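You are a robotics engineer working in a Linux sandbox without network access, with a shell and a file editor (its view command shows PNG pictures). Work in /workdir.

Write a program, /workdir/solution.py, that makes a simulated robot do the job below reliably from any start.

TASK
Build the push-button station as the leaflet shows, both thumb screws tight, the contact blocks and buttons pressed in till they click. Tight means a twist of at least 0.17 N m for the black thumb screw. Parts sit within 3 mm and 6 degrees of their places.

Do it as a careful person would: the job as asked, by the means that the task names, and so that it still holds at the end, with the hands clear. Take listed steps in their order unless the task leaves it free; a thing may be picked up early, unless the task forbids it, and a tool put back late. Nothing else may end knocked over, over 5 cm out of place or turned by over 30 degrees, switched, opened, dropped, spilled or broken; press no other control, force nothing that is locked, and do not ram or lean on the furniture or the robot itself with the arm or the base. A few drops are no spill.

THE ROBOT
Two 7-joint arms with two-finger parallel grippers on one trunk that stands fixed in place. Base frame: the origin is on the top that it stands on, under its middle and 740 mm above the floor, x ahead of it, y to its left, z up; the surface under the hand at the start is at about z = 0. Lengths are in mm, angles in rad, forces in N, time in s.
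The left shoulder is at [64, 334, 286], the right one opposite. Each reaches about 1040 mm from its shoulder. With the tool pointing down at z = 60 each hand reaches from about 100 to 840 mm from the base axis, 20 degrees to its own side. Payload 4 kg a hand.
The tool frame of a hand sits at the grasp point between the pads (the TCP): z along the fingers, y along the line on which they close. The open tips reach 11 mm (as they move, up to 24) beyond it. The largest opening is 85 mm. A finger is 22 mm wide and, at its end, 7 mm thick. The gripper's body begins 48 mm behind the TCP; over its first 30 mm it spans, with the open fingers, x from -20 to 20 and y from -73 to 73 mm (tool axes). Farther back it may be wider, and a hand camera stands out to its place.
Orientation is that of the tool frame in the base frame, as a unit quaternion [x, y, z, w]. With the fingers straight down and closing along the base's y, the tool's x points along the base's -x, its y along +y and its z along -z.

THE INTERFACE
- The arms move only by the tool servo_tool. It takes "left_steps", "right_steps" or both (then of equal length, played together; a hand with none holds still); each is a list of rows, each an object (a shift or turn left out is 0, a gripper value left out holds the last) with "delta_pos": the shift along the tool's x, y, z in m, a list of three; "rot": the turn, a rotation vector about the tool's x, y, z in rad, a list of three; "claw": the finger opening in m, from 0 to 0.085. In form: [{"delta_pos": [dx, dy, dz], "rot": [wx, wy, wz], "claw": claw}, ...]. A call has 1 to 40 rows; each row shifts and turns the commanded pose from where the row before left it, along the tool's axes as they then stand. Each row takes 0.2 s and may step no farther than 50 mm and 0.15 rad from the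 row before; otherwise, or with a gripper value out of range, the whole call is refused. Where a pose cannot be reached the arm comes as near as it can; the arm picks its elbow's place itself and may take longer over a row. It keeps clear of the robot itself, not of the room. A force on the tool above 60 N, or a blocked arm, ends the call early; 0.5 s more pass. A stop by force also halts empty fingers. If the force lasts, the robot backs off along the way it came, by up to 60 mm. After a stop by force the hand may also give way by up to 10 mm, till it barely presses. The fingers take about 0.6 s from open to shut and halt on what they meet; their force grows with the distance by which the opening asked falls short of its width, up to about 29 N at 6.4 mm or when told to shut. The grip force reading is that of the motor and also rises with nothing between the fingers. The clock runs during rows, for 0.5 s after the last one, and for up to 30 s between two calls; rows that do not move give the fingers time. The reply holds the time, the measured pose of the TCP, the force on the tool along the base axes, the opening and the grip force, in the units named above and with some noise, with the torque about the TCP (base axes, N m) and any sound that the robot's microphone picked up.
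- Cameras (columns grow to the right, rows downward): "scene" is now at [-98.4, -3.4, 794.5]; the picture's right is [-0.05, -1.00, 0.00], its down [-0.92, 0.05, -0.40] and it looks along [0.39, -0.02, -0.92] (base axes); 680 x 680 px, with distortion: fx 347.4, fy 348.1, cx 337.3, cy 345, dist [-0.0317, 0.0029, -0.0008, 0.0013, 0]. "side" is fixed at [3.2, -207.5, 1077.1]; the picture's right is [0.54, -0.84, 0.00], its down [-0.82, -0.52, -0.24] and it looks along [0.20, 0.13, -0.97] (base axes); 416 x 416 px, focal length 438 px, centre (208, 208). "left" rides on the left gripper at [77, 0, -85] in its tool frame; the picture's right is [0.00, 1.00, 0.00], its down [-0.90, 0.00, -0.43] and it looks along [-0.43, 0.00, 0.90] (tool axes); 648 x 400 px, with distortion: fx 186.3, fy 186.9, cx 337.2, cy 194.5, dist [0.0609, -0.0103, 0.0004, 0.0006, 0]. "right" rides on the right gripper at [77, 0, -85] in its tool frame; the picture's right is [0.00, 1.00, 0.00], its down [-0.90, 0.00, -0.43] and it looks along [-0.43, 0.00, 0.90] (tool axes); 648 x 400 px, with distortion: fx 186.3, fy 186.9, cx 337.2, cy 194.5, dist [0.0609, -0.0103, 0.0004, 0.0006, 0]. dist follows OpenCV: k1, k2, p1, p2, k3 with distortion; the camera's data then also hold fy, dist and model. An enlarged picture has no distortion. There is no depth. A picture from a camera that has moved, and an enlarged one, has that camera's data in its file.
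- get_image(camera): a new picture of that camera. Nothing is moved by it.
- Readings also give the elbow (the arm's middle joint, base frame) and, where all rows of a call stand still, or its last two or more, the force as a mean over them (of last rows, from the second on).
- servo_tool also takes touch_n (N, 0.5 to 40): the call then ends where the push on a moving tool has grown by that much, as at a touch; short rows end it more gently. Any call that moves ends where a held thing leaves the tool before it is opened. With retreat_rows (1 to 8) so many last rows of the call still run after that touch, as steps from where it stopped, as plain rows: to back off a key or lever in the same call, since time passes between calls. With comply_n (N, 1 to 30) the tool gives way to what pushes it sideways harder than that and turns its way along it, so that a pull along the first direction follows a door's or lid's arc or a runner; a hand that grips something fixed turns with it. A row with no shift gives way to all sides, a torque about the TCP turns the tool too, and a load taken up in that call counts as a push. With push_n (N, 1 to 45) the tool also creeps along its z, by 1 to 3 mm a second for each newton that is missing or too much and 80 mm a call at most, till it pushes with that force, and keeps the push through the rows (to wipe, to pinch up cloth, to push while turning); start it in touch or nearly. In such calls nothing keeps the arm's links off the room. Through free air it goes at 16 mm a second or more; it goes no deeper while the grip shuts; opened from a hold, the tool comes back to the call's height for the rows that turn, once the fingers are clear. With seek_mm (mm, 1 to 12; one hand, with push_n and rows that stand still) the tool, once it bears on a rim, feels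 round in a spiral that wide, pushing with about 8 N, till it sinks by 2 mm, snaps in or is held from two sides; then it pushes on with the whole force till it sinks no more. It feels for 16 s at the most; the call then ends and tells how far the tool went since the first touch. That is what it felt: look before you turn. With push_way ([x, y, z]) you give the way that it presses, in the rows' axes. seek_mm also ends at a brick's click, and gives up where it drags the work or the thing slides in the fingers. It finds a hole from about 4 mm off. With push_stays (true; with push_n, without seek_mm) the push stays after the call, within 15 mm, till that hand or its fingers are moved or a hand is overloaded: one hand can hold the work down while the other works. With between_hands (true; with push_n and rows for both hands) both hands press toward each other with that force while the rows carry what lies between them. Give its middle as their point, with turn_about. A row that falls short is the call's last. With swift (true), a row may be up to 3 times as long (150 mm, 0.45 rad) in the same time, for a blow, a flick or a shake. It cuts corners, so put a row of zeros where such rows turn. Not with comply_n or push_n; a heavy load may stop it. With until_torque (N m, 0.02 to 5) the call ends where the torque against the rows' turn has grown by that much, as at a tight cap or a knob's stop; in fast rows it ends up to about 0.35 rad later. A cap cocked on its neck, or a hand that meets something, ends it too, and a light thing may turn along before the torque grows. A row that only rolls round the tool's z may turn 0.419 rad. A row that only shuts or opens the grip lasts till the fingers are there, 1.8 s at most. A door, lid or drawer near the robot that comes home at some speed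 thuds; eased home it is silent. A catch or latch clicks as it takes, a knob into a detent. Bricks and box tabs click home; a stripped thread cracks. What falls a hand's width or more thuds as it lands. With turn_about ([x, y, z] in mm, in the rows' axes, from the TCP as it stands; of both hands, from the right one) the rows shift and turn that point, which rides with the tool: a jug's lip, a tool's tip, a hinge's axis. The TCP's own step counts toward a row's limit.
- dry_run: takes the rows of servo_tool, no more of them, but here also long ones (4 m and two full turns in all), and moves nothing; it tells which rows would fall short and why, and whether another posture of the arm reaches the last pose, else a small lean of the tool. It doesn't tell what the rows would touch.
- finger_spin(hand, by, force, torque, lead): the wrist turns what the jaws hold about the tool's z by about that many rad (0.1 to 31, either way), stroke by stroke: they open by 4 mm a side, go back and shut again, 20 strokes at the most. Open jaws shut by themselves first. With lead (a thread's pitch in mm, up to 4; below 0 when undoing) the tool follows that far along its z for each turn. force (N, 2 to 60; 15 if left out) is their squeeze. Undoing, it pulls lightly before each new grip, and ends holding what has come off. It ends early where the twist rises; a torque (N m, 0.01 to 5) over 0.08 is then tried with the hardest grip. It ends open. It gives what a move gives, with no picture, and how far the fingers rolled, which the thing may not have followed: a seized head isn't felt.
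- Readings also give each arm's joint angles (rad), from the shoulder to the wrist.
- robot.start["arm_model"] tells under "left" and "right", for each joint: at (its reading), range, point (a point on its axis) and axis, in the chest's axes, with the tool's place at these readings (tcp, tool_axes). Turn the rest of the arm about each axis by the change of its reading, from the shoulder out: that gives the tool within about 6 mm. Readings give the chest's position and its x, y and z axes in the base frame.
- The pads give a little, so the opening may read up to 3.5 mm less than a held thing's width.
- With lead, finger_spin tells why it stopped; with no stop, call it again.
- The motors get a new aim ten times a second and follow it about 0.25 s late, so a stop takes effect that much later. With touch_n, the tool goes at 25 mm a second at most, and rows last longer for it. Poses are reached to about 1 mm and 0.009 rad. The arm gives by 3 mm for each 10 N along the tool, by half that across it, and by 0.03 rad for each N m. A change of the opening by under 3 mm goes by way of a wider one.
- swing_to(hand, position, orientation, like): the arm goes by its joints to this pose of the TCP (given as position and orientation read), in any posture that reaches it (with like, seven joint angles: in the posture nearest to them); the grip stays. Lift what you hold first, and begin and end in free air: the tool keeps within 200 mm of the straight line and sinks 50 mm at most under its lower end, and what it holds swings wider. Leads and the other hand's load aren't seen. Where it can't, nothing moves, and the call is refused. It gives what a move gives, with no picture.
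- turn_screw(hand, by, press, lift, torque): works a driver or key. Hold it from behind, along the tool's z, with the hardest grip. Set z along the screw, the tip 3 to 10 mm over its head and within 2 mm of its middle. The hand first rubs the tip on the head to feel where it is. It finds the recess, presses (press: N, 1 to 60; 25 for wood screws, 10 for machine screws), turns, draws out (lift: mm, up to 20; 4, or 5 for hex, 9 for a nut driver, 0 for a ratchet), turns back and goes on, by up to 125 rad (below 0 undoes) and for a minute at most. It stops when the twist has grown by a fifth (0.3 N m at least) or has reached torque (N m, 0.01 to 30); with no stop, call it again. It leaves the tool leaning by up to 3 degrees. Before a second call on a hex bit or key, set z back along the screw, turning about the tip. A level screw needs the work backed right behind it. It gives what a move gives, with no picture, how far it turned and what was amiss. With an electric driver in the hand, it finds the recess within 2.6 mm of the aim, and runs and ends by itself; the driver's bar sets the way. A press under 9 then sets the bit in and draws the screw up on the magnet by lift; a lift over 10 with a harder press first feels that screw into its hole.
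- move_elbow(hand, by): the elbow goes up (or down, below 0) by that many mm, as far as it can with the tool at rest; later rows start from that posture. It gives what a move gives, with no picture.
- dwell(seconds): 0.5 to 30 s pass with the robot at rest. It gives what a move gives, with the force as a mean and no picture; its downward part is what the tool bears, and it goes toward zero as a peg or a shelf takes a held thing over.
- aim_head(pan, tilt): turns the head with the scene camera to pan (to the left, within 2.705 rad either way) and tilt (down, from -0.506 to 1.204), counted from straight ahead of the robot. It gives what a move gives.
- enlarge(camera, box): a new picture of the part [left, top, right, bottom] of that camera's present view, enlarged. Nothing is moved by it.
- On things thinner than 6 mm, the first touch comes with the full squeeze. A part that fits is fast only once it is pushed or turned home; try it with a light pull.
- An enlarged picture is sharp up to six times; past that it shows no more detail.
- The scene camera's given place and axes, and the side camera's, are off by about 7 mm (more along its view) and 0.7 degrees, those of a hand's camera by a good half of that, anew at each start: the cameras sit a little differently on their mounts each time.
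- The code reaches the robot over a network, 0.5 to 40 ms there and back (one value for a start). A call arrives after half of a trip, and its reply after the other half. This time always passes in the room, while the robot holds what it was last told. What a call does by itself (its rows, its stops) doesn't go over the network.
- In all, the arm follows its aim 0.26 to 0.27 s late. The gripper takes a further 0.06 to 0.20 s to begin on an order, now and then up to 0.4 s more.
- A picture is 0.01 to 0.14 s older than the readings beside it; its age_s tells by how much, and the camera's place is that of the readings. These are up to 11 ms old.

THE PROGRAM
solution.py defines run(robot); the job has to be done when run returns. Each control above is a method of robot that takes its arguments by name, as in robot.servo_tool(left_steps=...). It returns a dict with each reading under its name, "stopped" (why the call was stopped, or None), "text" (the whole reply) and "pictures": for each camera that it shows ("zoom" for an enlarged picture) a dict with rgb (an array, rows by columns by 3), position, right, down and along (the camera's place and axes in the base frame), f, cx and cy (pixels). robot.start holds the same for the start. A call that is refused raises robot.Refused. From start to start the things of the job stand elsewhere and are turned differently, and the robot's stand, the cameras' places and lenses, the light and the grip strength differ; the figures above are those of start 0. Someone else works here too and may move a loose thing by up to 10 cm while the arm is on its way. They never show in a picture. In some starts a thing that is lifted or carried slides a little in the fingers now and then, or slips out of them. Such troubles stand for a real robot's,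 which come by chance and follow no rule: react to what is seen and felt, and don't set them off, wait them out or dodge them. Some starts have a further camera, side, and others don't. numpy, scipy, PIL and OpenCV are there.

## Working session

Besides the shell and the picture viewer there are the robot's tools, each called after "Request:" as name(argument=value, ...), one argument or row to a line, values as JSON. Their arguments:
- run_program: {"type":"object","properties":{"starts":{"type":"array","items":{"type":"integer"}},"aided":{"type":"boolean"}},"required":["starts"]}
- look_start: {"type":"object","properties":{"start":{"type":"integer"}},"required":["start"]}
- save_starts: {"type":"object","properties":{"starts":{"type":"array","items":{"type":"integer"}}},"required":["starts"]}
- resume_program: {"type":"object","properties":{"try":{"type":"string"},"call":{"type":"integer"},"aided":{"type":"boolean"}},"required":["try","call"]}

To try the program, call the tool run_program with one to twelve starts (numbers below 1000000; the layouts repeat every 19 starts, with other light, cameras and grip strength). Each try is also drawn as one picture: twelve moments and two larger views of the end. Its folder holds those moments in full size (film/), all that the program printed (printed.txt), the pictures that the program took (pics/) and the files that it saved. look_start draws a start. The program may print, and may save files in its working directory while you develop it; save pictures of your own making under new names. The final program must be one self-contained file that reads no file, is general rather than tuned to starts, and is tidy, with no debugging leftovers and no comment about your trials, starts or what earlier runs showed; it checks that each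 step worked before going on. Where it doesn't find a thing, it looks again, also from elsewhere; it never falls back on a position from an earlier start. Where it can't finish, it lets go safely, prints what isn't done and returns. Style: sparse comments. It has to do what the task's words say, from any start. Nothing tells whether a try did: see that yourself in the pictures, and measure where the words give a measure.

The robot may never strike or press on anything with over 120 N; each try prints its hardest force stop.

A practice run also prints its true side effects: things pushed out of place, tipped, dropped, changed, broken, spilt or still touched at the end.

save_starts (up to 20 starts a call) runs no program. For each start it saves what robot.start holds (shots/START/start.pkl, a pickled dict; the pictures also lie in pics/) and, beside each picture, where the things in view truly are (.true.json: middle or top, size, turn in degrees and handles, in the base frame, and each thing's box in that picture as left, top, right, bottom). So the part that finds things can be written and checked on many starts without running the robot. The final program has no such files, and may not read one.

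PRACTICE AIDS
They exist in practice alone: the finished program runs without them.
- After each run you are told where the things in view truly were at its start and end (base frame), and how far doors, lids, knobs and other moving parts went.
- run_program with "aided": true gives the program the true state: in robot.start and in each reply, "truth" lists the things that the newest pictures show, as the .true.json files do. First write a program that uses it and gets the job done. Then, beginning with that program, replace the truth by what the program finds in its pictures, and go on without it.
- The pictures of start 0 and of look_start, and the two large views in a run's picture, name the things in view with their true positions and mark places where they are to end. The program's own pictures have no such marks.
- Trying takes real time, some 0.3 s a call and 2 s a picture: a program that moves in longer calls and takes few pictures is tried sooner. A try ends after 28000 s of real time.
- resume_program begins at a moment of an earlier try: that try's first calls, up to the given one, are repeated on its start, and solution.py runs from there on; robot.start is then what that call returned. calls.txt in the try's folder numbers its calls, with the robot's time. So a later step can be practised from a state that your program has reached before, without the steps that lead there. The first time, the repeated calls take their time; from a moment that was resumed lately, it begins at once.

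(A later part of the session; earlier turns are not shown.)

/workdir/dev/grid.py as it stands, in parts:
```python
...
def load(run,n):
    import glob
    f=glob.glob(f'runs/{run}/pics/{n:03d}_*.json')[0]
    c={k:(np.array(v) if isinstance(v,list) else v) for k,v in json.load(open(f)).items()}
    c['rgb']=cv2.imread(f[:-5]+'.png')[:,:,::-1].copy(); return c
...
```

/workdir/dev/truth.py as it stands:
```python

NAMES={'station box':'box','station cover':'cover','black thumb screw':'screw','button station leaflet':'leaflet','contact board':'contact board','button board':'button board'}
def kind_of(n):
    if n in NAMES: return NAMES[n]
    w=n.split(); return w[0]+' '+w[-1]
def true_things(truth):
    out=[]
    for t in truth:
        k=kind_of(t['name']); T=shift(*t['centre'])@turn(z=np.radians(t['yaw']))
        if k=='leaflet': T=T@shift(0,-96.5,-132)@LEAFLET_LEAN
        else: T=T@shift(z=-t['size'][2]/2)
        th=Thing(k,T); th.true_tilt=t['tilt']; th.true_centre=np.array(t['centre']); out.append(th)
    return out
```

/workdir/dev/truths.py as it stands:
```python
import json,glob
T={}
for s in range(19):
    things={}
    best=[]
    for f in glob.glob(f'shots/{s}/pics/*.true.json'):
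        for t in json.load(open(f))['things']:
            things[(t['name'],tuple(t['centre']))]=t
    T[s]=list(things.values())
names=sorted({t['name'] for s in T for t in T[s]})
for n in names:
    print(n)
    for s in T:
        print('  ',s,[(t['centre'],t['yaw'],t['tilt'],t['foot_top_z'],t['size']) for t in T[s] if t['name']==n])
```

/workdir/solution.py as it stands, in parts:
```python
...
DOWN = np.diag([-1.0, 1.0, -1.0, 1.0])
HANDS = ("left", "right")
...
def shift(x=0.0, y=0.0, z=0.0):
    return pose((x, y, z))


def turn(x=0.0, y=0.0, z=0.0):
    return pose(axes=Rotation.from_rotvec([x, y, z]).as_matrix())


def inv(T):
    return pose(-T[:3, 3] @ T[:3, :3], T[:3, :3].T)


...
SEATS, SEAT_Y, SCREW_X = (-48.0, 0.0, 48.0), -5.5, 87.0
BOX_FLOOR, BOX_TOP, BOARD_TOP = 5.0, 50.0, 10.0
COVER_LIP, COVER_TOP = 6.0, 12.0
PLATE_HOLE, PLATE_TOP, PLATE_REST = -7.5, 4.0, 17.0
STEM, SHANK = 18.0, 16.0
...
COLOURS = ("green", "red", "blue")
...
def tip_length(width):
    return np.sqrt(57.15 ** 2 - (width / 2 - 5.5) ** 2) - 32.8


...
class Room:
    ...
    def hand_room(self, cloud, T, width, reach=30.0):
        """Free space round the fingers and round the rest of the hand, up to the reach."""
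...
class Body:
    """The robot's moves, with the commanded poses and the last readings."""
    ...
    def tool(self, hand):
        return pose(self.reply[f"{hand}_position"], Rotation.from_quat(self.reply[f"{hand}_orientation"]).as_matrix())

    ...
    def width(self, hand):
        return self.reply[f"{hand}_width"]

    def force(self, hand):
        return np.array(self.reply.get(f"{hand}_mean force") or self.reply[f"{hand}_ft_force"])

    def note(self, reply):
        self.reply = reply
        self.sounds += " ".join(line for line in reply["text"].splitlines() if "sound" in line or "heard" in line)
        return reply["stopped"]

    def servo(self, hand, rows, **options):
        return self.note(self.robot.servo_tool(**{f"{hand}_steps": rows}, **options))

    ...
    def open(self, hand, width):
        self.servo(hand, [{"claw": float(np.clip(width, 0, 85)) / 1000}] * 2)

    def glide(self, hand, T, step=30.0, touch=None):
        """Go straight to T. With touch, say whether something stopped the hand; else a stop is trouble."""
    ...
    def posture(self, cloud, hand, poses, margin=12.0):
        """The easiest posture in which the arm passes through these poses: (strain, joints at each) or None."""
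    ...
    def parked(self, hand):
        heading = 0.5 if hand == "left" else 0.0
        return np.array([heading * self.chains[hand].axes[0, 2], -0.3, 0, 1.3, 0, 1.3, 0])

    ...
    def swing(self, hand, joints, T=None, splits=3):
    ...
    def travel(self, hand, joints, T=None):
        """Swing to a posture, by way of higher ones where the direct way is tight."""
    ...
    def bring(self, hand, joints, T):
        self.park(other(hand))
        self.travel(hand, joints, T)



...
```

View /workdir/runs/009_start0/film.png

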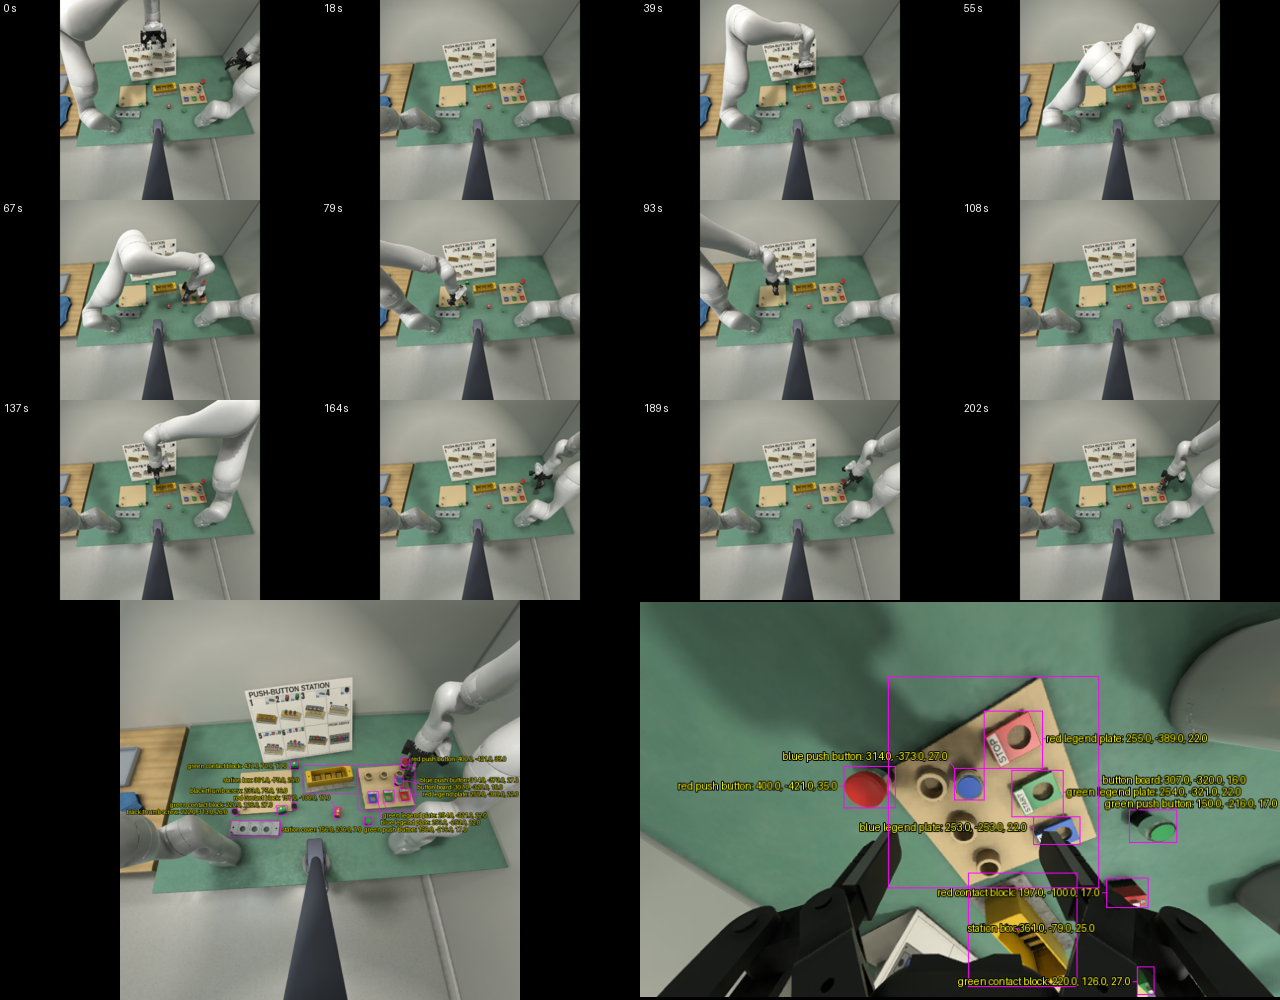

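```bash
cd /workdir && ls runs/009_start0 runs/009_start0/pics | head -80; cat runs/009_start0/calls.txt | head -40; du -sh runs/009_start0; df -h . | tail -1; cat dev/tile.py; python3 dev/truths.py | head -60
```

```text
runs/009_start0:
calls.txt
data.pkl
film
film.png
pics
printed.txt
solution.py

runs/009_start0/pics:
000_left.json
000_left.png
000_right.json
000_right.png
000_scene.json
000_scene.png
000_side.json
000_side.png
007_zoom.json
007_zoom.png
008_zoom.json
008_zoom.png
009_zoom.json
009_zoom.png
010_zoom.json
010_zoom.png
011_zoom.json
011_zoom.png
012_zoom.json
012_zoom.png
013_zoom.json
013_zoom.png
014_zoom.json
014_zoom.png
015_zoom.json
015_zoom.png
016_zoom.json
016_zoom.png
017_zoom.json
017_zoom.png
018_zoom.json
018_zoom.png
019_zoom.json
019_zoom.png
020_zoom.json
020_zoom.png
021_zoom.json
021_zoom.png
025_zoom.json
025_zoom.png
029_zoom.json
029_zoom.png
033_zoom.json
033_zoom.png
037_zoom.json
037_zoom.png
041_zoom.json
041_zoom.png
045_zoom.json
045_zoom.png
047_zoom.json
047_zoom.png
050_zoom.json
050_zoom.png
053_zoom.json
053_zoom.png
056_zoom.json
056_zoom.png
059_zoom.json
059_zoom.png
063_zoom.json
063_zoom.png
065_zoom.json
065_zoom.png
069_zoom.json
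069_zoom.png
071_zoom.json
071_zoom.png
075_zoom.json
075_zoom.png
1 1.6 s servo_tool
2 3.1 s servo_tool
3 10.7 s swing_to
4 18.5 s swing_to
5 18.5 s enlarge
6 18.5 s enlarge
7 18.6 s enlarge
8 18.7 s enlarge
9 18.9 s enlarge
10 18.9 s enlarge
11 19.0 s enlarge
12 19.1 s enlarge
13 19.2 s enlarge
14 19.2 s enlarge
15 19.3 s enlarge
16 19.4 s enlarge
17 19.4 s enlarge
18 19.5 s enlarge
19 19.6 s enlarge
20 27.2 s swing_to
21 27.9 s servo_tool
22 27.9 s enlarge
23 38.6 s swing_to
24 39.3 s servo_tool
25 39.3 s enlarge
26 44.8 s swing_to
27 45.5 s servo_tool
28 45.5 s enlarge
29 54.6 s swing_to
30 55.3 s servo_tool
31 55.3 s enlarge
32 59.6 s swing_to
33 60.4 s servo_tool
34 60.4 s enlarge
35 66.9 s swing_to
36 67.6 s servo_tool
37 67.6 s enlarge
38 69.2 s servo_tool
39 69.2 s enlarge
40 70.8 s swing_to
37M	runs/009_start0
/dev/vda        252G  1.7G   80G   3% /
import sys,cv2,numpy as np
# tile.py out cols scale files...
out,cols,sc=sys.argv[1],int(sys.argv[2]),float(sys.argv[3])
ims=[cv2.imread(f) for f in sys.argv[4:]]
ims=[cv2.resize(i,None,fx=sc,fy=sc,interpolation=cv2.INTER_AREA if sc<1 else cv2.INTER_CUBIC) for i in ims]
H=max(i.shape[0] for i in ims);W=max(i.shape[1] for i in ims)
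o=[]
for f,i in zip(sys.argv[4:],ims):
    c=np.zeros((H,W,3),np.uint8);c[:i.shape[0],:i.shape[1]]=i
    p=f.split('/')
    cv2.putText(c,(p[-3].split('_')[-1]+' ' if len(p)>2 else '')+p[-1][:-4],(3,12),0,0.4,(0,255,255),1);o.append(c)
while len(o)%cols:o.append(np.zeros((H,W,3),np.uint8))
cv2.imwrite(out,np.vstack([np.hstack(o[i:i+cols]) for i in range(0,len(o),cols)]))
black thumb screw
   0 [([222.0, 313.0, 26.0], 139.0, 0, [10.0, 42.0], [23.0, 23.0, 32.0]), ([233.0, 75.0, 16.0], 99.0, 0, [0.0, 32.0], [23.0, 23.0, 32.0])]
   1 [([198.0, 339.0, 16.0], -90.0, 0, [0.0, 32.0], [23.0, 23.0, 32.0]), ([256.0, 381.0, 16.0], -180.0, 0, [0.0, 32.0], [23.0, 23.0, 32.0])]
   2 [([177.0, 359.0, 16.0], -29.0, 0, [0.0, 32.0], [23.0, 23.0, 32.0]), ([270.0, 193.0, 26.0], 54.0, 0, [10.0, 42.0], [23.0, 23.0, 32.0])]
   3 [([217.0, 289.0, 16.0], -147.0, 0, [0.0, 32.0], [23.0, 23.0, 32.0]), ([263.0, 13.0, 16.0], -109.0, 0, [0.0, 32.0], [23.0, 23.0, 32.0])]
   4 [([313.0, 346.0, 16.0], 70.0, 0, [0.0, 32.0], [23.0, 23.0, 32.0]), ([249.0, 269.0, 26.0], -174.0, 0, [10.0, 42.0], [23.0, 23.0, 32.0])]
   5 [([216.0, 413.0, 16.0], 102.0, 0, [0.0, 32.0], [23.0, 23.0, 32.0]), ([156.0, 108.0, 16.0], 160.0, 0, [0.0, 32.0], [23.0, 23.0, 32.0])]
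   6 [([193.0, 224.0, 16.0], 177.0, 0, [0.0, 32.0], [23.0, 23.0, 32.0]), ([399.0, 97.0, 16.0], 31.0, 0, [0.0, 32.0], [23.0, 23.0, 32.0])]
   7 [([253.0, 215.0, 26.0], 101.0, 0, [10.0, 42.0], [23.0, 23.0, 32.0]), ([448.0, 277.0, 16.0], 0.0, 0, [0.0, 32.0], [23.0, 23.0, 32.0])]
   8 [([235.0, 191.0, 26.0], 80.0, 0, [10.0, 42.0], [23.0, 23.0, 32.0]), ([296.0, 311.0, 26.0], -42.0, 0, [10.0, 42.0], [23.0, 23.0, 32.0])]
   9 [([200.0, 314.0, 16.0], 178.0, 0, [0.0, 32.0], [23.0, 23.0, 32.0]), ([153.0, 353.0, 16.0], 6.0, 0, [0.0, 32.0], [23.0, 23.0, 32.0])]
   10 [([206.0, 217.0, 16.0], 59.0, 0, [0.0, 32.0], [23.0, 23.0, 32.0]), ([178.0, 63.0, 16.0], -134.0, 0, [0.0, 32.0], [23.0, 23.0, 32.0])]
   11 [([223.0, 111.0, 16.0], -157.0, 0, [0.0, 32.0], [23.0, 23.0, 32.0]), ([200.0, 395.0, 16.0], 12.0, 0, [0.0, 32.0], [23.0, 23.0, 32.0])]
   12 [([248.0, 154.0, 26.0], -8.0, 0, [10.0, 42.0], [23.0, 23.0, 32.0]), ([219.0, 346.0, 16.0], 123.0, 0, [0.0, 32.0], [23.0, 23.0, 32.0])]
   13 [([150.0, 69.0, 16.0], -27.0, 0, [0.0, 32.0], [23.0, 23.0, 32.0]), ([130.0, 162.0, 16.0], -90.0, 0, [0.0, 32.0], [23.0, 23.0, 32.0])]
   14 [([201.0, 338.0, 16.0], 0.0, 0, [0.0, 32.0], [23.0, 23.0, 32.0]), ([249.0, 342.0, 26.0], -173.0, 0, [10.0, 42.0], [23.0, 23.0, 32.0])]
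   15 [([166.0, 435.0, 9.0], 142.0, 65, [-13.0, 30.0], [23.0, 23.0, 32.0]), ([214.0, 109.0, 16.0], -24.0, 0, [0.0, 32.0], [23.0, 23.0, 32.0])]
   16 [([306.0, 413.0, 26.0], 56.0, 0, [10.0, 42.0], [23.0, 23.0, 32.0]), ([394.0, 300.0, 16.0], -120.0, 0, [0.0, 32.0], [23.0, 23.0, 32.0])]
   17 [([266.0, 68.0, 26.0], 6.0, 0, [10.0, 42.0], [23.0, 23.0, 32.0]), ([386.0, -45.0, 16.0], 176.0, 0, [0.0, 32.0], [23.0, 23.0, 32.0])]
   18 [([153.0, 207.0, 16.0], -174.0, 0, [0.0, 32.0], [23.0, 23.0, 32.0]), ([196.0, 314.0, 16.0], -95.0, 0, [0.0, 32.0], [23.0, 23.0, 32.0])]
blue legend plate
   0 [([253.0, -253.0, 22.0], -89.0, 0, [17.0, 27.0], [36.0, 47.0, 10.0])]
   1 [([273.0, -217.0, 22.0], -89.0, 0, [17.0, 27.0], [36.0, 47.0, 10.0])]
   2 [([266.0, -192.0, 22.0], -90.0, 0, [17.0, 27.0], [36.0, 47.0, 10.0])]
   3 [([193.0, -313.0, 22.0], -86.0, 0, [17.0, 27.0], [36.0, 47.0, 10.0])]
   4 [([260.0, -239.0, 22.0], -90.0, 0, [17.0, 27.0], [36.0, 47.0, 10.0])]
   5 [([266.0, -142.0, 22.0], -90.0, 0, [17.0, 27.0], [36.0, 47.0, 10.0])]
   6 [([253.0, -182.0, 22.0], -92.0, 0, [17.0, 27.0], [36.0, 47.0, 10.0])]
   7 [([263.0, -214.0, 22.0], -86.0, 0, [17.0, 27.0], [36.0, 47.0, 10.0])]
   8 [([316.0, -110.0, 22.0], -93.0, 0, [17.0, 27.0], [36.0, 47.0, 10.0])]
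   9 [([265.0, -192.0, 22.0], -90.0, 0, [17.0, 27.0], [36.0, 47.0, 10.0])]
   10 [([266.0, -242.0, 22.0], -90.0, 0, [17.0, 27.0], [36.0, 47.0, 10.0])]
   11 [([265.0, -202.0, 22.0], -92.0, 0, [17.0, 27.0], [36.0, 47.0, 10.0])]
   12 [([243.0, -237.0, 22.0], -89.0, 0, [17.0, 27.0], [36.0, 47.0, 10.0])]
   13 [([222.0, -185.0, 22.0], -87.0, 0, [17.0, 27.0], [36.0, 47.0, 10.0])]
   14 [([266.0, -142.0, 22.0], -90.0, 0, [17.0, 27.0], [36.0, 47.0, 10.0])]
   15 [([271.0, -91.0, 22.0], -90.0, 0, [17.0, 27.0], [36.0, 47.0, 10.0])]
   16 [([204.0, -117.0, 22.0], -88.0, 0, [17.0, 27.0], [36.0, 47.0, 10.0])]
   17 [([228.0, -280.0, 22.0], -93.0, 0, [17.0, 27.0], [36.0, 47.0, 10.0])]
   18 [([265.0, -192.0, 22.0], -90.0, 0, [17.0, 27.0], [36.0, 47.0, 10.0])]
blue push button
   0 [([314.0, -373.0, 27.0], -135.0, 0, [10.0, 44.0], [30.0, 30.0, 34.0])]
   1 [([344.0, -468.0, 17.0], 116.0, 0, [0.0, 34.0], [30.0, 30.0, 34.0])]
   2 [([207.0, -399.0, 17.0], -176.0, 0, [0.0, 34.0], [30.0, 30.0, 34.0])]
   3 [([399.0, -122.0, 17.0], 145.0, 0, [0.0, 34.0], [30.0, 30.0, 34.0])]
   4 [([192.0, -91.0, 17.0], 134.0, 0, [0.0, 34.0], [30.0, 30.0, 34.0])]
   5 [([389.0, -179.0, 27.0], -56.0, 0, [10.0, 44.0], [30.0, 30.0, 34.0])]
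   6 [([209.0, -398.0, 17.0], -95.0, 0, [0.0, 34.0], [30.0, 30.0, 34.0])]
   7 [([328.0, -265.0, 27.0], 115.0, 0, [10.0, 44.0], [30.0, 30.0, 34.0])]
   8 [([178.0, -226.0, 17.0], -59.0, 0, [0.0, 34.0], [30.0, 30.0, 34.0])]
   9 [([498.0, -278.0, 17.0], 46.0, 180, [0.0, 34.0], [30.0, 30.0, 34.0])]
   10 [([198.0, -69.0, 17.0], -154.0, 0, [0.0, 34.0], [30.0, 30.0, 34.0])]
   11 [([446.0, 6.0, 17.0], -56.0, 0, [0.0, 34.0], [30.0, 30.0, 34.0])]
   12 [([446.0, -349.0, 17.0], 20.0, 0, [0.0, 34.0], [30.0, 30.0, 34.0])]
   13 [([276.0, -417.0, 17.0], 31.0, 0, [0.0, 34.0], [30.0, 30.0, 34.0])]
   14 [([182.0, -231.0, 17.0], 128.0, 0, [0.0, 34.0], [30.0, 30.0, 34.0])]
   15 [([224.0, -297.0, 17.0], -72.0, 0, [0.0, 34.0], [30.0, 30.0, 34.0])]
   16 [([123.0, 20.0, 17.0], -67.0, 0, [0.0, 34.0], [30.0, 30.0, 34.0])]
   17 [([140.0, -455.0, 17.0], 57.0, 0, [0.0, 34.0], [30.0, 30.0, 34.0])]
   18 [([412.0, -171.0, 27.0], 82.0, 0, [10.0, 44.0], [30.0, 30.0, 34.0])]Traceback (most recent call last):
  File "/workdir/dev/truths.py", line 14, in <module>
    print('  ',s,[(t['centre'],t['yaw'],t['tilt'],t['foot_top_z'],t['size']) for t in T[s] if t['name']==n])
    ~~~~~^^^^^^^^^^^^^^^^^^^^^^^^^^^^^^^^^^^^^^^^^^^^^^^^^^^^^^^^^^^^^^^^^^^^^^^^^^^^^^^^^^^^^^^^^^^^^^^^^^^
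BrokenPipeError: [Errno 32] Broken pipe
```

```bash
cd /workdir && ls runs/009_start0/pics/*zoom.png | wc -l; python3 dev/tile.py v/a.png 5 0.5 $(ls runs/009_start0/pics/*zoom.png | tail -32 | head -30); python3 dev/tile.py v/b.png 5 0.45 $(ls runs/009_start0/pics/*zoom.png | head -15)
```

```text
47
```

View /workdir/v/a.png

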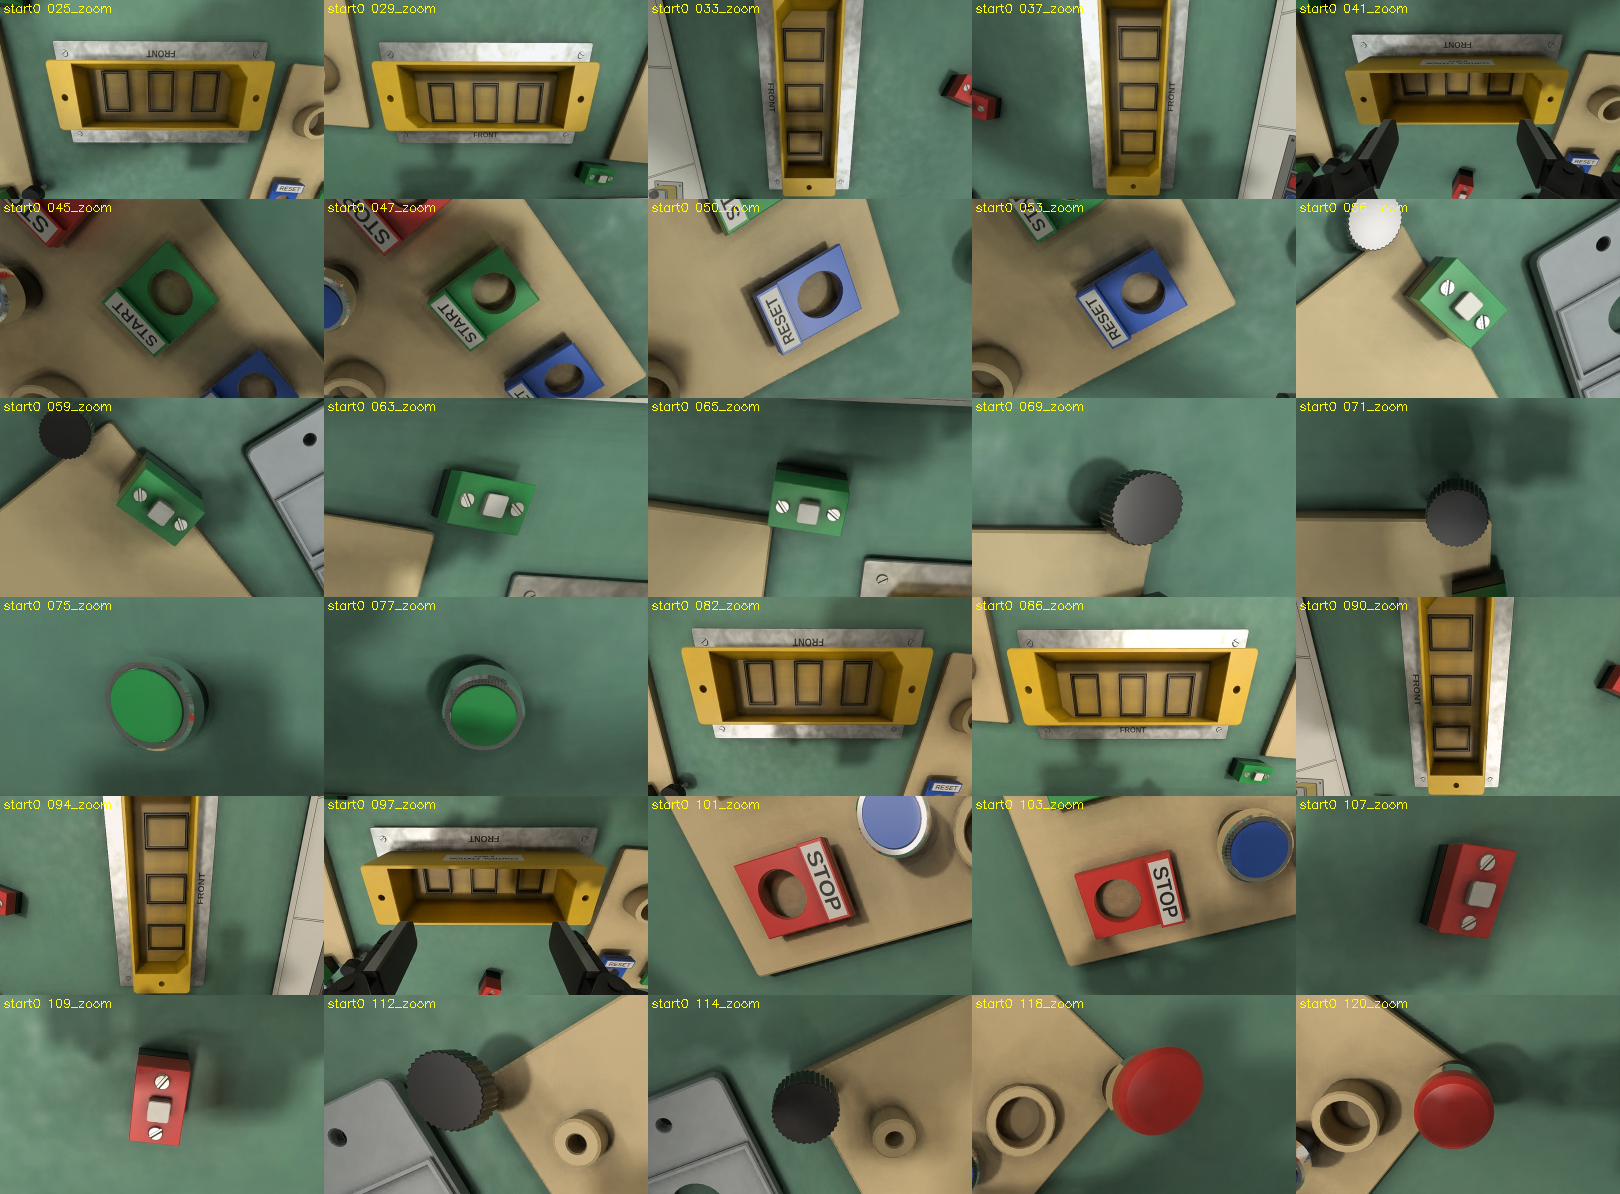

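View /workdir/v/b.png

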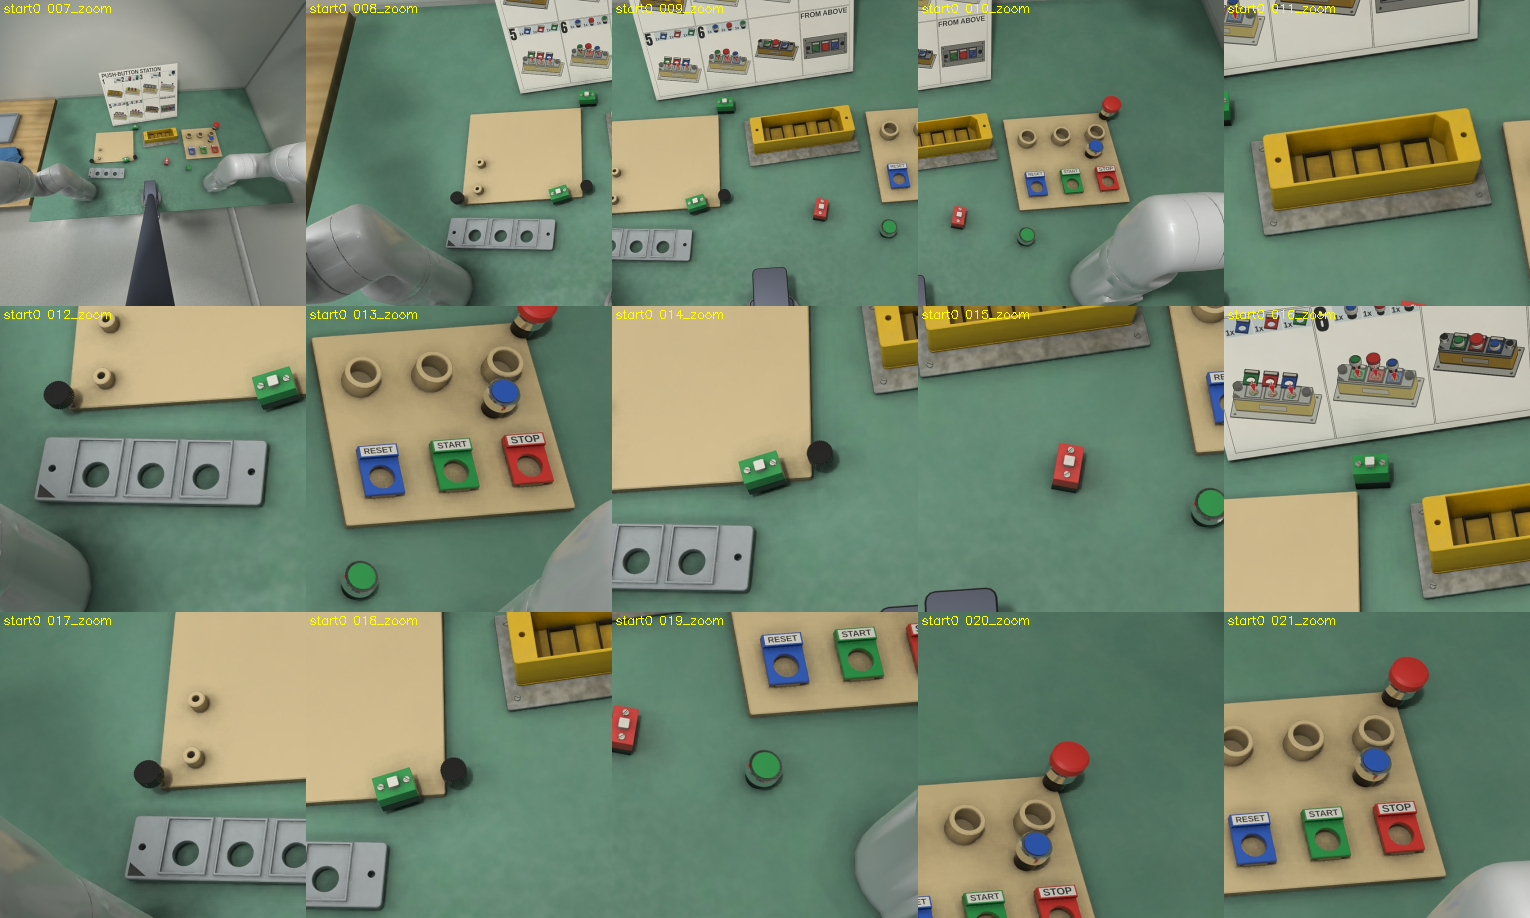

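```bash
cd /workdir && cat > dev/man1.py <<'EOF'

import pickle
def run(robot):
    b=Body(robot); log=[]
    things=b.room.things=true_things(robot.start['truth']); b.room.far=690; b.room.right=-700
    box=[t for t in things if t.kind=='box'][0]
    def shot(cam,box,tag):
        p=robot.enlarge(camera=cam,box=[int(round(v)) for v in box])['pictures']['zoom']
        p['rgb']=cv2.imencode('.png',p['rgb'])[1]
        log.append(dict(cam=cam,tag=tag,pic=p,tool=b.tool(cam),aim=b.aim[cam],width=b.width(cam)))
    def say(h,tag):
        L=inv(box.T)@b.tool(h)
        txt=[l for l in b.reply['text'].splitlines() if not l.startswith(('left','right','time','chest','head','truth','scene','side'))]
        print(tag,'pos',np.round(L[:3,3],1),'F',np.round(b.force(h),1),'w',b.width(h),'|',' / '.join(txt)[:330])
    for h in HANDS: b.glide(h,shift(-40,0,100)@b.aim[h])
    for h in HANDS: b.swing(h,b.parked(h))
    def transfer(t,goal,tip,width,yaws,off=(0,0),clear=25,opening=20):
        opts=[]
        cloud=b.room.cloud([t])
        for h in HANDS:
            for a in yaws:
                G=shift(*off,tip+tip_length(width))@turn(z=a)@DOWN
                for g in goal:
                    P=t.T@G;Q=g@G
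                    r=b.room.hand_room(cloud,P,width+opening)
                    if r[0]<0.5 or r[1]<3: continue
                    p=b.posture(cloud,h,[shift(z=80)@P,P],5);q=b.posture(cloud,h,[shift(z=80)@Q,Q],5)
                    if p and q: opts.append((p[0]+q[0]-.02*min(r),h,G,g,p[1][0],q[1][0]))
        _,h,G,g,p,q=min(opts,key=lambda o:o[0])
        b.bring(h,p,shift(z=80)@t.T@G); b.open(h,width+opening); b.glide(h,t.T@G); b.open(h,0); say(h,'gripped '+t.kind)
        b.glide(h,shift(z=80)@t.T@G); b.load[h]=(t,inv(G)); shot(h,[337-81,260-50,337+81,260+50],'held '+t.kind)
        b.travel(h,q,shift(z=80)@g@G); b.glide(h,shift(z=clear)@g@G); shot(h,[337-81,260-50,337+81,260+50],'over '+t.kind);say(h,'over')
        print('  goal z',(g@G)[2,3].round(1))
        return h,g,G
    def push(h,n,rows=5,**k):
        b.servo(h,[{}]*rows,push_n=n,**k); say(h,f'push {n}')
    def leave(h,t,g,G,w):
        b.open(h,w); say(h,'opened'); b.aim[h]=b.tool(h); b.glide(h,shift(z=70)@b.aim[h]); b.load[h]=None; t.T=g
        shot(h,[337-100,215-62,337+100,215+62],'left '+t.kind)
    def get(k): return [t for t in things if t.kind==k and not t.fitted][0]
    try:
        for k,x in (('green block',-48),('red block',0),('green block',48)):
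            t=get(k);S=box.T@shift(x,SEAT_Y,BOX_FLOOR)
            h,g,G=transfer(t,[S,S@turn(z=np.pi)],17,22,(np.pi/2,-np.pi/2),clear=15)
            b.glide(h,shift(z=-3)@g@G,touch=4); say(h,'touch')
            for n in (5,10,15,22,30): push(h,n)
            leave(h,t,g,G,26); t.fitted=True
        t=get('cover');S=box.T@shift(z=BOX_TOP-COVER_LIP)
        h,g,G=transfer(t,[S],4,58,(0,np.pi),clear=15,opening=16)
        b.glide(h,shift(z=-3)@g@G,touch=4); say(h,'touch')
        for n in (5,10): push(h,n)
        leave(h,t,g,G,75); t.fitted=True
        for x in (-87,87):
            t=get('screw');S=box.T@shift(x,0,BOX_TOP+6-SHANK)
            h,g,G=transfer(t,[S@turn(z=a) for a in np.arange(4)*np.pi/2],21,22.6,np.arange(8)*np.pi/4,clear=22)
            b.glide(h,shift(z=-3)@g@G,touch=3); say(h,'touch')
            push(h,5)
            for i in range(3):
                b.note(robot.finger_spin(hand=h,by=12.,force=20.,torque=0.25,lead=1.0)); say(h,'spin')
                print(b.reply['text'][:700] if i==0 else '', [k for k in b.reply if not k.startswith(('left','right'))])
            leave(h,t,g,G,40); t.fitted=True
        for c,x in zip(COLOURS,SEATS):
            t=get(c+' plate');S=box.T@shift(x,SEAT_Y-PLATE_HOLE,BOX_TOP+6)
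            h,g,G=transfer(t,[S],4.8,12,(0,np.pi),off=(0,17.5),clear=10,opening=14)
            b.glide(h,shift(z=-3)@g@G,touch=3); say(h,'touch')
            push(h,5)
            leave(h,t,g,G,22); t.fitted=True
        for c,x in (('green',-48),('blue',48),('red',0)):
            t=get(c+' button');S=box.T@shift(x,SEAT_Y,BOX_TOP+10-STEM)
            h,g,G=transfer(t,[S@turn(z=a) for a in (0,np.pi)],22 if c!='red' else 38,30 if c!='red' else 35,np.arange(4)*np.pi/2,clear=26,opening=14)
            b.glide(h,shift(z=-3)@g@G,touch=3); say(h,'touch')
            for n in (5,10,15,22,30): push(h,n)
            leave(h,t,g,G,38 if c!='red' else 44); t.fitted=True
    except Exception as e:
        import traceback; traceback.print_exc(); print('ERR',e)
    pickle.dump(dict(log=log),open('data.pkl','wb'))
EOF
cat src/10* src/20* src/40* dev/truth.py dev/man1.py > solution.py
```

```text
(no output)
```

Request:
run_program(
  starts=[0],
  aided=true,
)

```text
start 0: the program ran to its end; ended at 74 s after 40 calls; force stops 0; side effects: none; picture: runs/010_start0/film.png
truly, at the start (base frame, mm): station box middle [361.0, -79.0, 25.0], turned 95.0 degrees; station cover middle [156.0, 236.0, 7.0], turned -95.0 degrees; green legend plate middle [254.0, -321.0, 22.0], turned -89.0 degrees; red legend plate middle [255.0, -389.0, 22.0], turned -89.0 degrees; blue legend plate middle [253.0, -253.0, 22.0], turned -89.0 degrees; green contact block middle [220.0, 126.0, 27.0], turned -165.0 degrees; red contact block middle [197.0, -100.0, 17.0], turned 75.0 degrees; green contact block middle [437.0, 70.0, 17.0], turned -1.0 degrees; black thumb screw middle [222.0, 313.0, 26.0], turned 139.0 degrees; black thumb screw middle [233.0, 75.0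, 16.0], turned 99.0 degrees; green push button middle [150.0, -216.0, 17.0], turned -134.0 degrees; red push button middle [400.0, -421.0, 35.0], turned -84.0 degrees; blue push button middle [314.0, -373.0, 27.0], turned -135.0 degrees; button station leaflet middle [584.0, 15.0, 133.0], turned -84.0 degrees; button board middle [307.0, -320.0, 16.0], turned -89.0 degrees; contact board middle [319.0, 200.0, 13.0], turned -90.0 degrees
truly, at the end (base frame, mm): station box middle [362.0, -79.0, 25.0], turned 95.0 degrees; station cover middle [156.0, 236.0, 7.0], turned -95.0 degrees; green legend plate middle [254.0, -321.0, 22.0], turned -89.0 degrees; red legend plate middle [255.0, -389.0, 22.0], turned -89.0 degrees; blue legend plate middle [253.0, -253.0, 22.0], turned -89.0 degrees; green contact block middle [371.0, -126.0, 25.0], turned 95.0 degrees; red contact block middle [367.0, -78.0, 25.0], turned 95.0 degrees; green contact block middle [437.0, 70.0, 17.0], turned -1.0 degrees; black thumb screw middle [222.0, 313.0, 26.0], turned 139.0 degrees; black thumb screw middle [233.0, 75.0, 16.0], turned 99.0 degrees; green push button middle [150.0, -216.0, 17.0], turned -134.0 degrees; red push button middle [400.0, -421.0, 35.0], turned -84.0 degrees; blue push button middle [314.0, -373.0, 27.0], turned -135.0 degrees; button station leaflet middle [584.0, 15.0, 133.0], turned -84.0 degrees; button board middle [307.0, -320.0, 16.0], turned -89.0 degrees; contact board middle [319.0, 200.0, 13.0], turned -90.0 degrees
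gripped green block pos [215.1 123.4  49.8] F [-0.1  0.   0.4] w 22.2 | 
over pos [-49.5  -5.5  60.9] F [-0.4 -0.4 -0.3] w 22.2 | 
  goal z 46.1
touch pos [-49.2  -5.6  53.9] F [-1.3 -0.2  2.2] w 22.2 | stopped in row 1 (right hand): the force on the tool changed by as much as was asked; the commanded pose now lies on the row's line, as far along as the tool got
push 5 pos [-49.2  -5.6  53.9] F [-3.3 -0.   4. ] w 22.2 | 
push 10 pos [-49.   -5.5  53.6] F [-4.7 -0.5  9.1] w 22.2 | 
push 15 pos [-48.6  -5.   53. ] F [-5.8 -0.7 13.8] w 22.2 | 
push 22 pos [-48.1  -4.5  52.5] F [-7.1 -0.2 20.1] w 22.2 | 
push 30 pos [-47.6  -5.   45.7] F [-9.1 -1.3 24.3] w 22.2 | heard: snap
opened pos [-47.6  -4.9  45.7] F [-0.4 -0.1 -0.3] w 26.2 | 
gripped red block pos [ -6.1 166.6  42.2] F [0.1 0.3 0.2] w 21.9 | 
over pos [ 0.6 -5.6 61.1] F [0.  0.3 0.3] w 21.9 | 
  goal z 46.1
touch pos [ 0.6 -4.7 55.1] F [-0.4  0.2 -0.6] w 21.9 | stopped in row 1 (left hand): the force on the tool changed by as much as was asked; the commanded pose now lies on the row's line, as far along as the tool got
push 5 pos [ 0.2 -4.7 55. ] F [-2.7  1.1  4.4] w 21.9 | 
push 10 pos [ 0.5 -4.6 50.5] F [-3.4  1.4  6. ] w 21.9 | heard: snap
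push 15 pos [ 0.5 -4.6 50.5] F [-4.9  3.7 14.1] w 21.9 | 
push 22 pos [ 0.4 -4.6 50.5] F [-6.6  6.  20.7] w 21.9 | 
push 30 pos [ 0.3 -5.1 48.4] F [-8.2  8.1 27.5] w 21.9 | 
opened pos [ 0.4 -5.2 48.4] F [-0.3  0.2  0.4] w 26.3 | 
Traceback (most recent call last):
  File "solution.py", line 683, in run
    leave(h,t,g,G,26); t.fitted=True
    ~~~~~^^^^^^^^^^^^
  File "solution.py", line 674, in leave
    b.open(h,w); say(h,'opened'); b.aim[h]=b.tool(h); b.glide(h,shift(z=70)@b.aim[h]); b.load[h]=None; t.T=g
                                                      ~~~~~~~^^^^^^^^^^^^^^^^^^^^^^^^
  File "solution.py", line 526, in glide
    raise Trouble(f"the {hand} hand fell short")
<run_path>.Trouble: the left hand fell short
ERR the left hand fell short
```

```bash
cd /workdir && tail -12 runs/010_start0/calls.txt; python3 dev/tile.py v/a.png 3 0.8 runs/010_start0/pics/*zoom.png runs/010_start0/film/$(ls runs/010_start0/film | tail -1); ls runs/010_start0/film
cat > dev/t1.py <<'EOF'

def run(robot):
    print(robot.start['text'][-900:])
    print([k for k in robot.start])
    r=robot.servo_tool(left_steps=[{'delta_pos':[0,0,-.0233]}]*3+[{}])
    print(r['text'])
    print({k:v for k,v in r.items() if k not in('text','truth')})
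EOF
cp dev/t1.py solution.py
```

```text
29 59.1 s enlarge
30 60.8 s swing_to
31 62.1 s servo_tool
32 62.1 s enlarge
33 63.3 s servo_tool
34 64.8 s servo_tool
35 66.3 s servo_tool
36 67.9 s servo_tool
37 69.4 s servo_tool
38 70.9 s servo_tool
39 72.5 s servo_tool
40 73.8 s servo_tool
00_0s.png
01_11s.png
02_18s.png
03_24s.png
04_32s.png
05_37s.png
06_44s.png
07_54s.png
08_59s.png
09_65s.png
10_71s.png
11_74s.png
```

View /workdir/v/a.png

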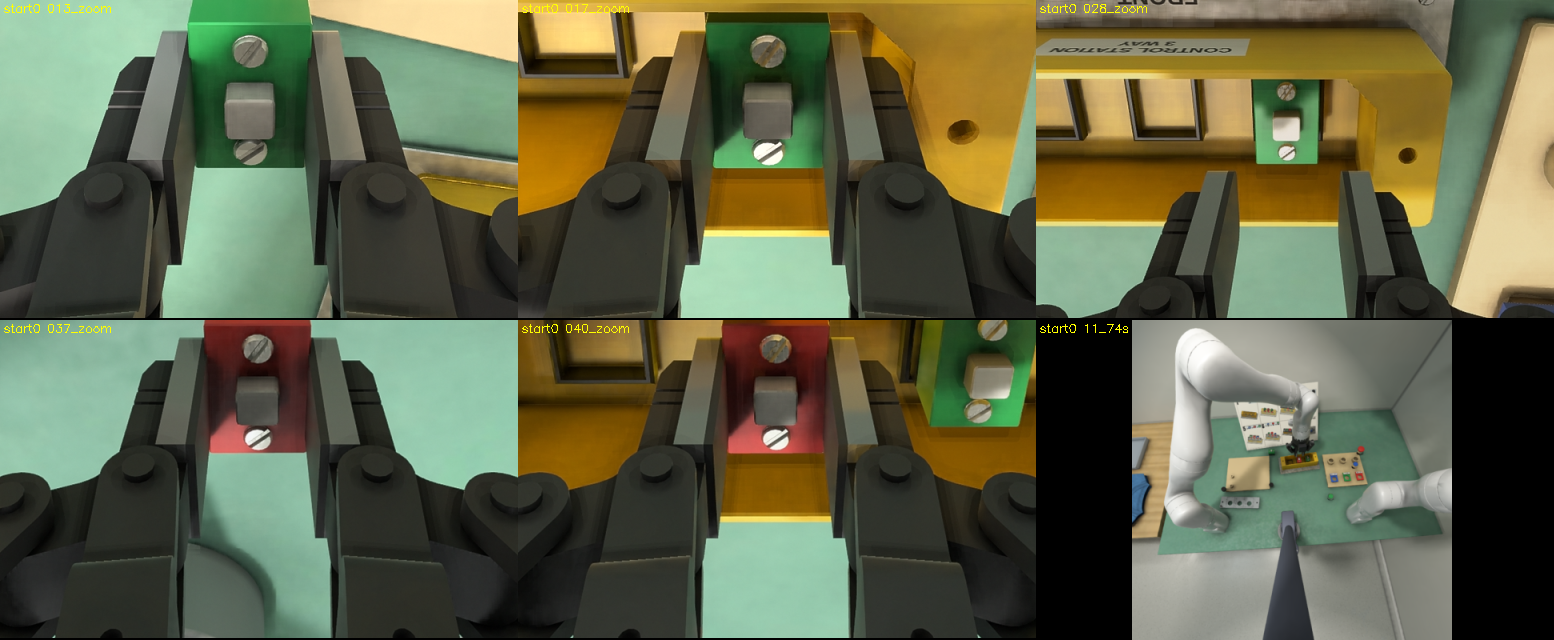

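Request:
resume_program(
  try="010_start0",
  call=39,
)

```text
start 0: the program ran to its end; ended at 74 s after 1 calls; force stops 0; side effects: none; picture: runs/011_start0/film.png
truly, at the start (base frame, mm): station box middle [361.0, -79.0, 25.0], turned 95.0 degrees; station cover middle [156.0, 236.0, 7.0], turned -95.0 degrees; green legend plate middle [254.0, -321.0, 22.0], turned -89.0 degrees; red legend plate middle [255.0, -389.0, 22.0], turned -89.0 degrees; blue legend plate middle [253.0, -253.0, 22.0], turned -89.0 degrees; green contact block middle [220.0, 126.0, 27.0], turned -165.0 degrees; red contact block middle [197.0, -100.0, 17.0], turned 75.0 degrees; green contact block middle [437.0, 70.0, 17.0], turned -1.0 degrees; black thumb screw middle [222.0, 313.0, 26.0], turned 139.0 degrees; black thumb screw middle [233.0, 75.0, 16.0], turned 99.0 degrees; green push button middle [150.0, -216.0, 17.0], turned -134.0 degrees; red push button middle [400.0, -421.0, 35.0], turned -84.0 degrees; blue push button middle [314.0, -373.0, 27.0], turned -135.0 degrees; button station leaflet middle [584.0, 15.0, 133.0], turned -84.0 degrees; button board middle [307.0, -320.0, 16.0], turned -89.0 degrees; contact board middle [319.0, 200.0, 13.0], turned -90.0 degrees
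truly, at the end (base frame, mm): station box middle [361.0, -79.0, 25.0], turned 95.0 degrees; station cover middle [156.0, 236.0, 7.0], turned -95.0 degrees; green legend plate middle [254.0, -321.0, 22.0], turned -89.0 degrees; red legend plate middle [255.0, -389.0, 22.0], turned -89.0 degrees; blue legend plate middle [253.0, -253.0, 22.0], turned -89.0 degrees; green contact block middle [371.0, -126.0, 25.0], turned 95.0 degrees; red contact block middle [366.0, -78.0, 25.0], turned 95.0 degrees; green contact block middle [437.0, 70.0, 17.0], turned -1.0 degrees; black thumb screw middle [222.0, 313.0, 26.0], turned 139.0 degrees; black thumb screw middle [233.0, 75.0, 16.0], turned 99.0 degrees; green push button middle [150.0, -216.0, 17.0], turned -134.0 degrees; red push button middle [400.0, -421.0, 35.0], turned -84.0 degrees; blue push button middle [314.0, -373.0, 27.0], turned -135.0 degrees; button station leaflet middle [584.0, 15.0, 133.0], turned -84.0 degrees; button board middle [307.0, -320.0, 16.0], turned -89.0 degrees; contact board middle [319.0, 200.0, 13.0], turned -90.0 degrees
2, 0.02]
right_width: 26.0
right_grip_force: 0.1
right_joint angles: [0.002, -0.302, -0.002, 1.304, 0.003, 1.295, 0.0]
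right_elbow: [-65.0, -337.0, 686.5]
left joints allow a turn about the tool's z of: [4.887, -2.793]
chest position: [0.1, 0.2, 286.0]
chest axes: [[1.0, 0.0, 0.0], [0.0, 1.0, 0.0], [0.0, 0.0, 1.0]]
head pan, tilt: [-0.054, 1.164]
['stopped', 'text', 'time', 'left_position', 'left_orientation', 'left_ft_force', 'left_mean force', 'left_torque', 'left_width', 'left_grip_force', 'left_joint angles', 'left_elbow', 'right_position', 'right_orientation', 'right_ft_force', 'right_mean force', 'right_torque', 'right_width', 'right_grip_force', 'right_joint angles', 'right_elbow', "left joints allow a turn about the tool's z of", 'chest position', 'chest axes', 'head pan, tilt', 'pictures', 'arm_model']
time: 74.3
left_position: [365.7, -77.8, 102.5]
left_orientation: [0.999, 0.045, 0.0, 0.001]
left_ft_force: [0.6, 0.4, -0.6]
left_torque: [0.0, 0.02, -0.01]
left_width: 26.3
left_grip_force: 0.1
left_joint angles: [0.934, 0.684, 0.016, 1.574, -0.012, 0.881, -1.002]
left_elbow: [221.1, 118.1, 610.2]
right_position: [431.2, -327.8, 651.0]
right_orientation: [0.912, 0.002, 0.409, 0.001]
right_ft_force: [0.4, 0.3, 0.1]
right_torque: [-0.02, 0.02, 0.0]
right_width: 26.0
right_grip_force: 0.0
right_joint angles: [0.002, -0.3, -0.002, 1.304, 0.003, 1.295, 0.0]
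right_elbow: [-65.0, -337.0, 686.5]
left joints allow a turn about the tool's z of: [4.887, -2.793]
chest position: [0.1, 0.2, 286.0]
chest axes: [[1.0, 0.0, 0.0], [0.0, 1.0, 0.0], [0.0, 0.0, 1.0]]
head pan, tilt: [-0.054, 1.164]
{'stopped': None, 'time': 74.3, 'left_position': [365.7, -77.8, 102.5], 'left_orientation': [0.999, 0.045, 0.0, 0.001], 'left_ft_force': [0.6, 0.4, -0.6], 'left_torque': [0.0, 0.02, -0.01], 'left_width': 26.3, 'left_grip_force': 0.1, 'left_joint angles': [0.934, 0.684, 0.016, 1.574, -0.012, 0.881, -1.002], 'left_elbow': [221.1, 118.1, 610.2], 'right_position': [431.2, -327.8, 651.0], 'right_orientation': [0.912, 0.002, 0.409, 0.001], 'right_ft_force': [0.4, 0.3, 0.1], 'right_torque': [-0.02, 0.02, 0.0], 'right_width': 26.0, 'right_grip_force': 0.0, 'right_joint angles': [0.002, -0.3, -0.002, 1.304, 0.003, 1.295, 0.0], 'right_elbow': [-65.0, -337.0, 686.5], "left joints allow a turn about the tool's z of": [4.887, -2.793], 'chest position': [0.1, 0.2, 286.0], 'chest axes': [[1.0, 0.0, 0.0], [0.0, 1.0, 0.0], [0.0, 0.0, 1.0]], 'head pan, tilt': [-0.054, 1.164], 'pictures': {}}
```

```bash
cd /workdir && python3 -c "
import pickle,numpy as np
for l in pickle.load(open('runs/010_start0/data.pkl','rb'))['log']: print(l['tag'],l['tool'][:3,3],l['aim'][:3,3].round(1))
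"
cat > dev/t1.py <<'EOF'
import numpy as np
def run(robot):
    def s(tag,r):
        txt=[l for l in r['text'].splitlines() if not l.startswith(('left','right','time','chest','head','truth','scene','side'))]
        print(tag,r['time'],r['left_position'],r['left_ft_force'],r.get('left_mean force'),r['left_width'],txt)
    s('start',robot.start)
    s('push15',robot.servo_tool(left_steps=[{}]*10,push_n=15))
    s('dwell',robot.dwell(seconds=1))
    s('still',robot.servo_tool(left_steps=[{}]*2))
    s('up1',robot.servo_tool(left_steps=[{'delta_pos':[0,0,-.001]},{},{}]))
    s('up2',robot.servo_tool(left_steps=[{'delta_pos':[0,0,-.002]},{},{}]))
    s('push15',robot.servo_tool(left_steps=[{}]*10,push_n=15))
    s('push2',robot.servo_tool(left_steps=[{}]*6,push_n=2))
    s('push15',robot.servo_tool(left_steps=[{}]*10,push_n=15))
    s('open',robot.servo_tool(left_steps=[{'claw':.026}]*2))
    s('still',robot.servo_tool(left_steps=[{}]*2))
    s('up10',robot.servo_tool(left_steps=[{'delta_pos':[0,0,-.01]},{},{}]))
    s('up10',robot.servo_tool(left_steps=[{'delta_pos':[0,0,-.01]},{},{}]))
    s('up10',robot.servo_tool(left_steps=[{'delta_pos':[0,0,-.01]},{},{}]))
EOF
cp dev/t1.py solution.py
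```

```text
held green block [220.  125.2 131.7] [220.  126.  131.1]
over green block [ 370.8 -127.8   60.9] [ 370.7 -126.3   61.1]
left green block [ 371.2 -127.5  105.1] [ 370.  -126.   115.7]
held red block [ 197.  -100.7  121.1] [ 197.  -100.   121.1]
over red block [366.5 -77.9  61.1] [366.5 -78.5  61.1]
```

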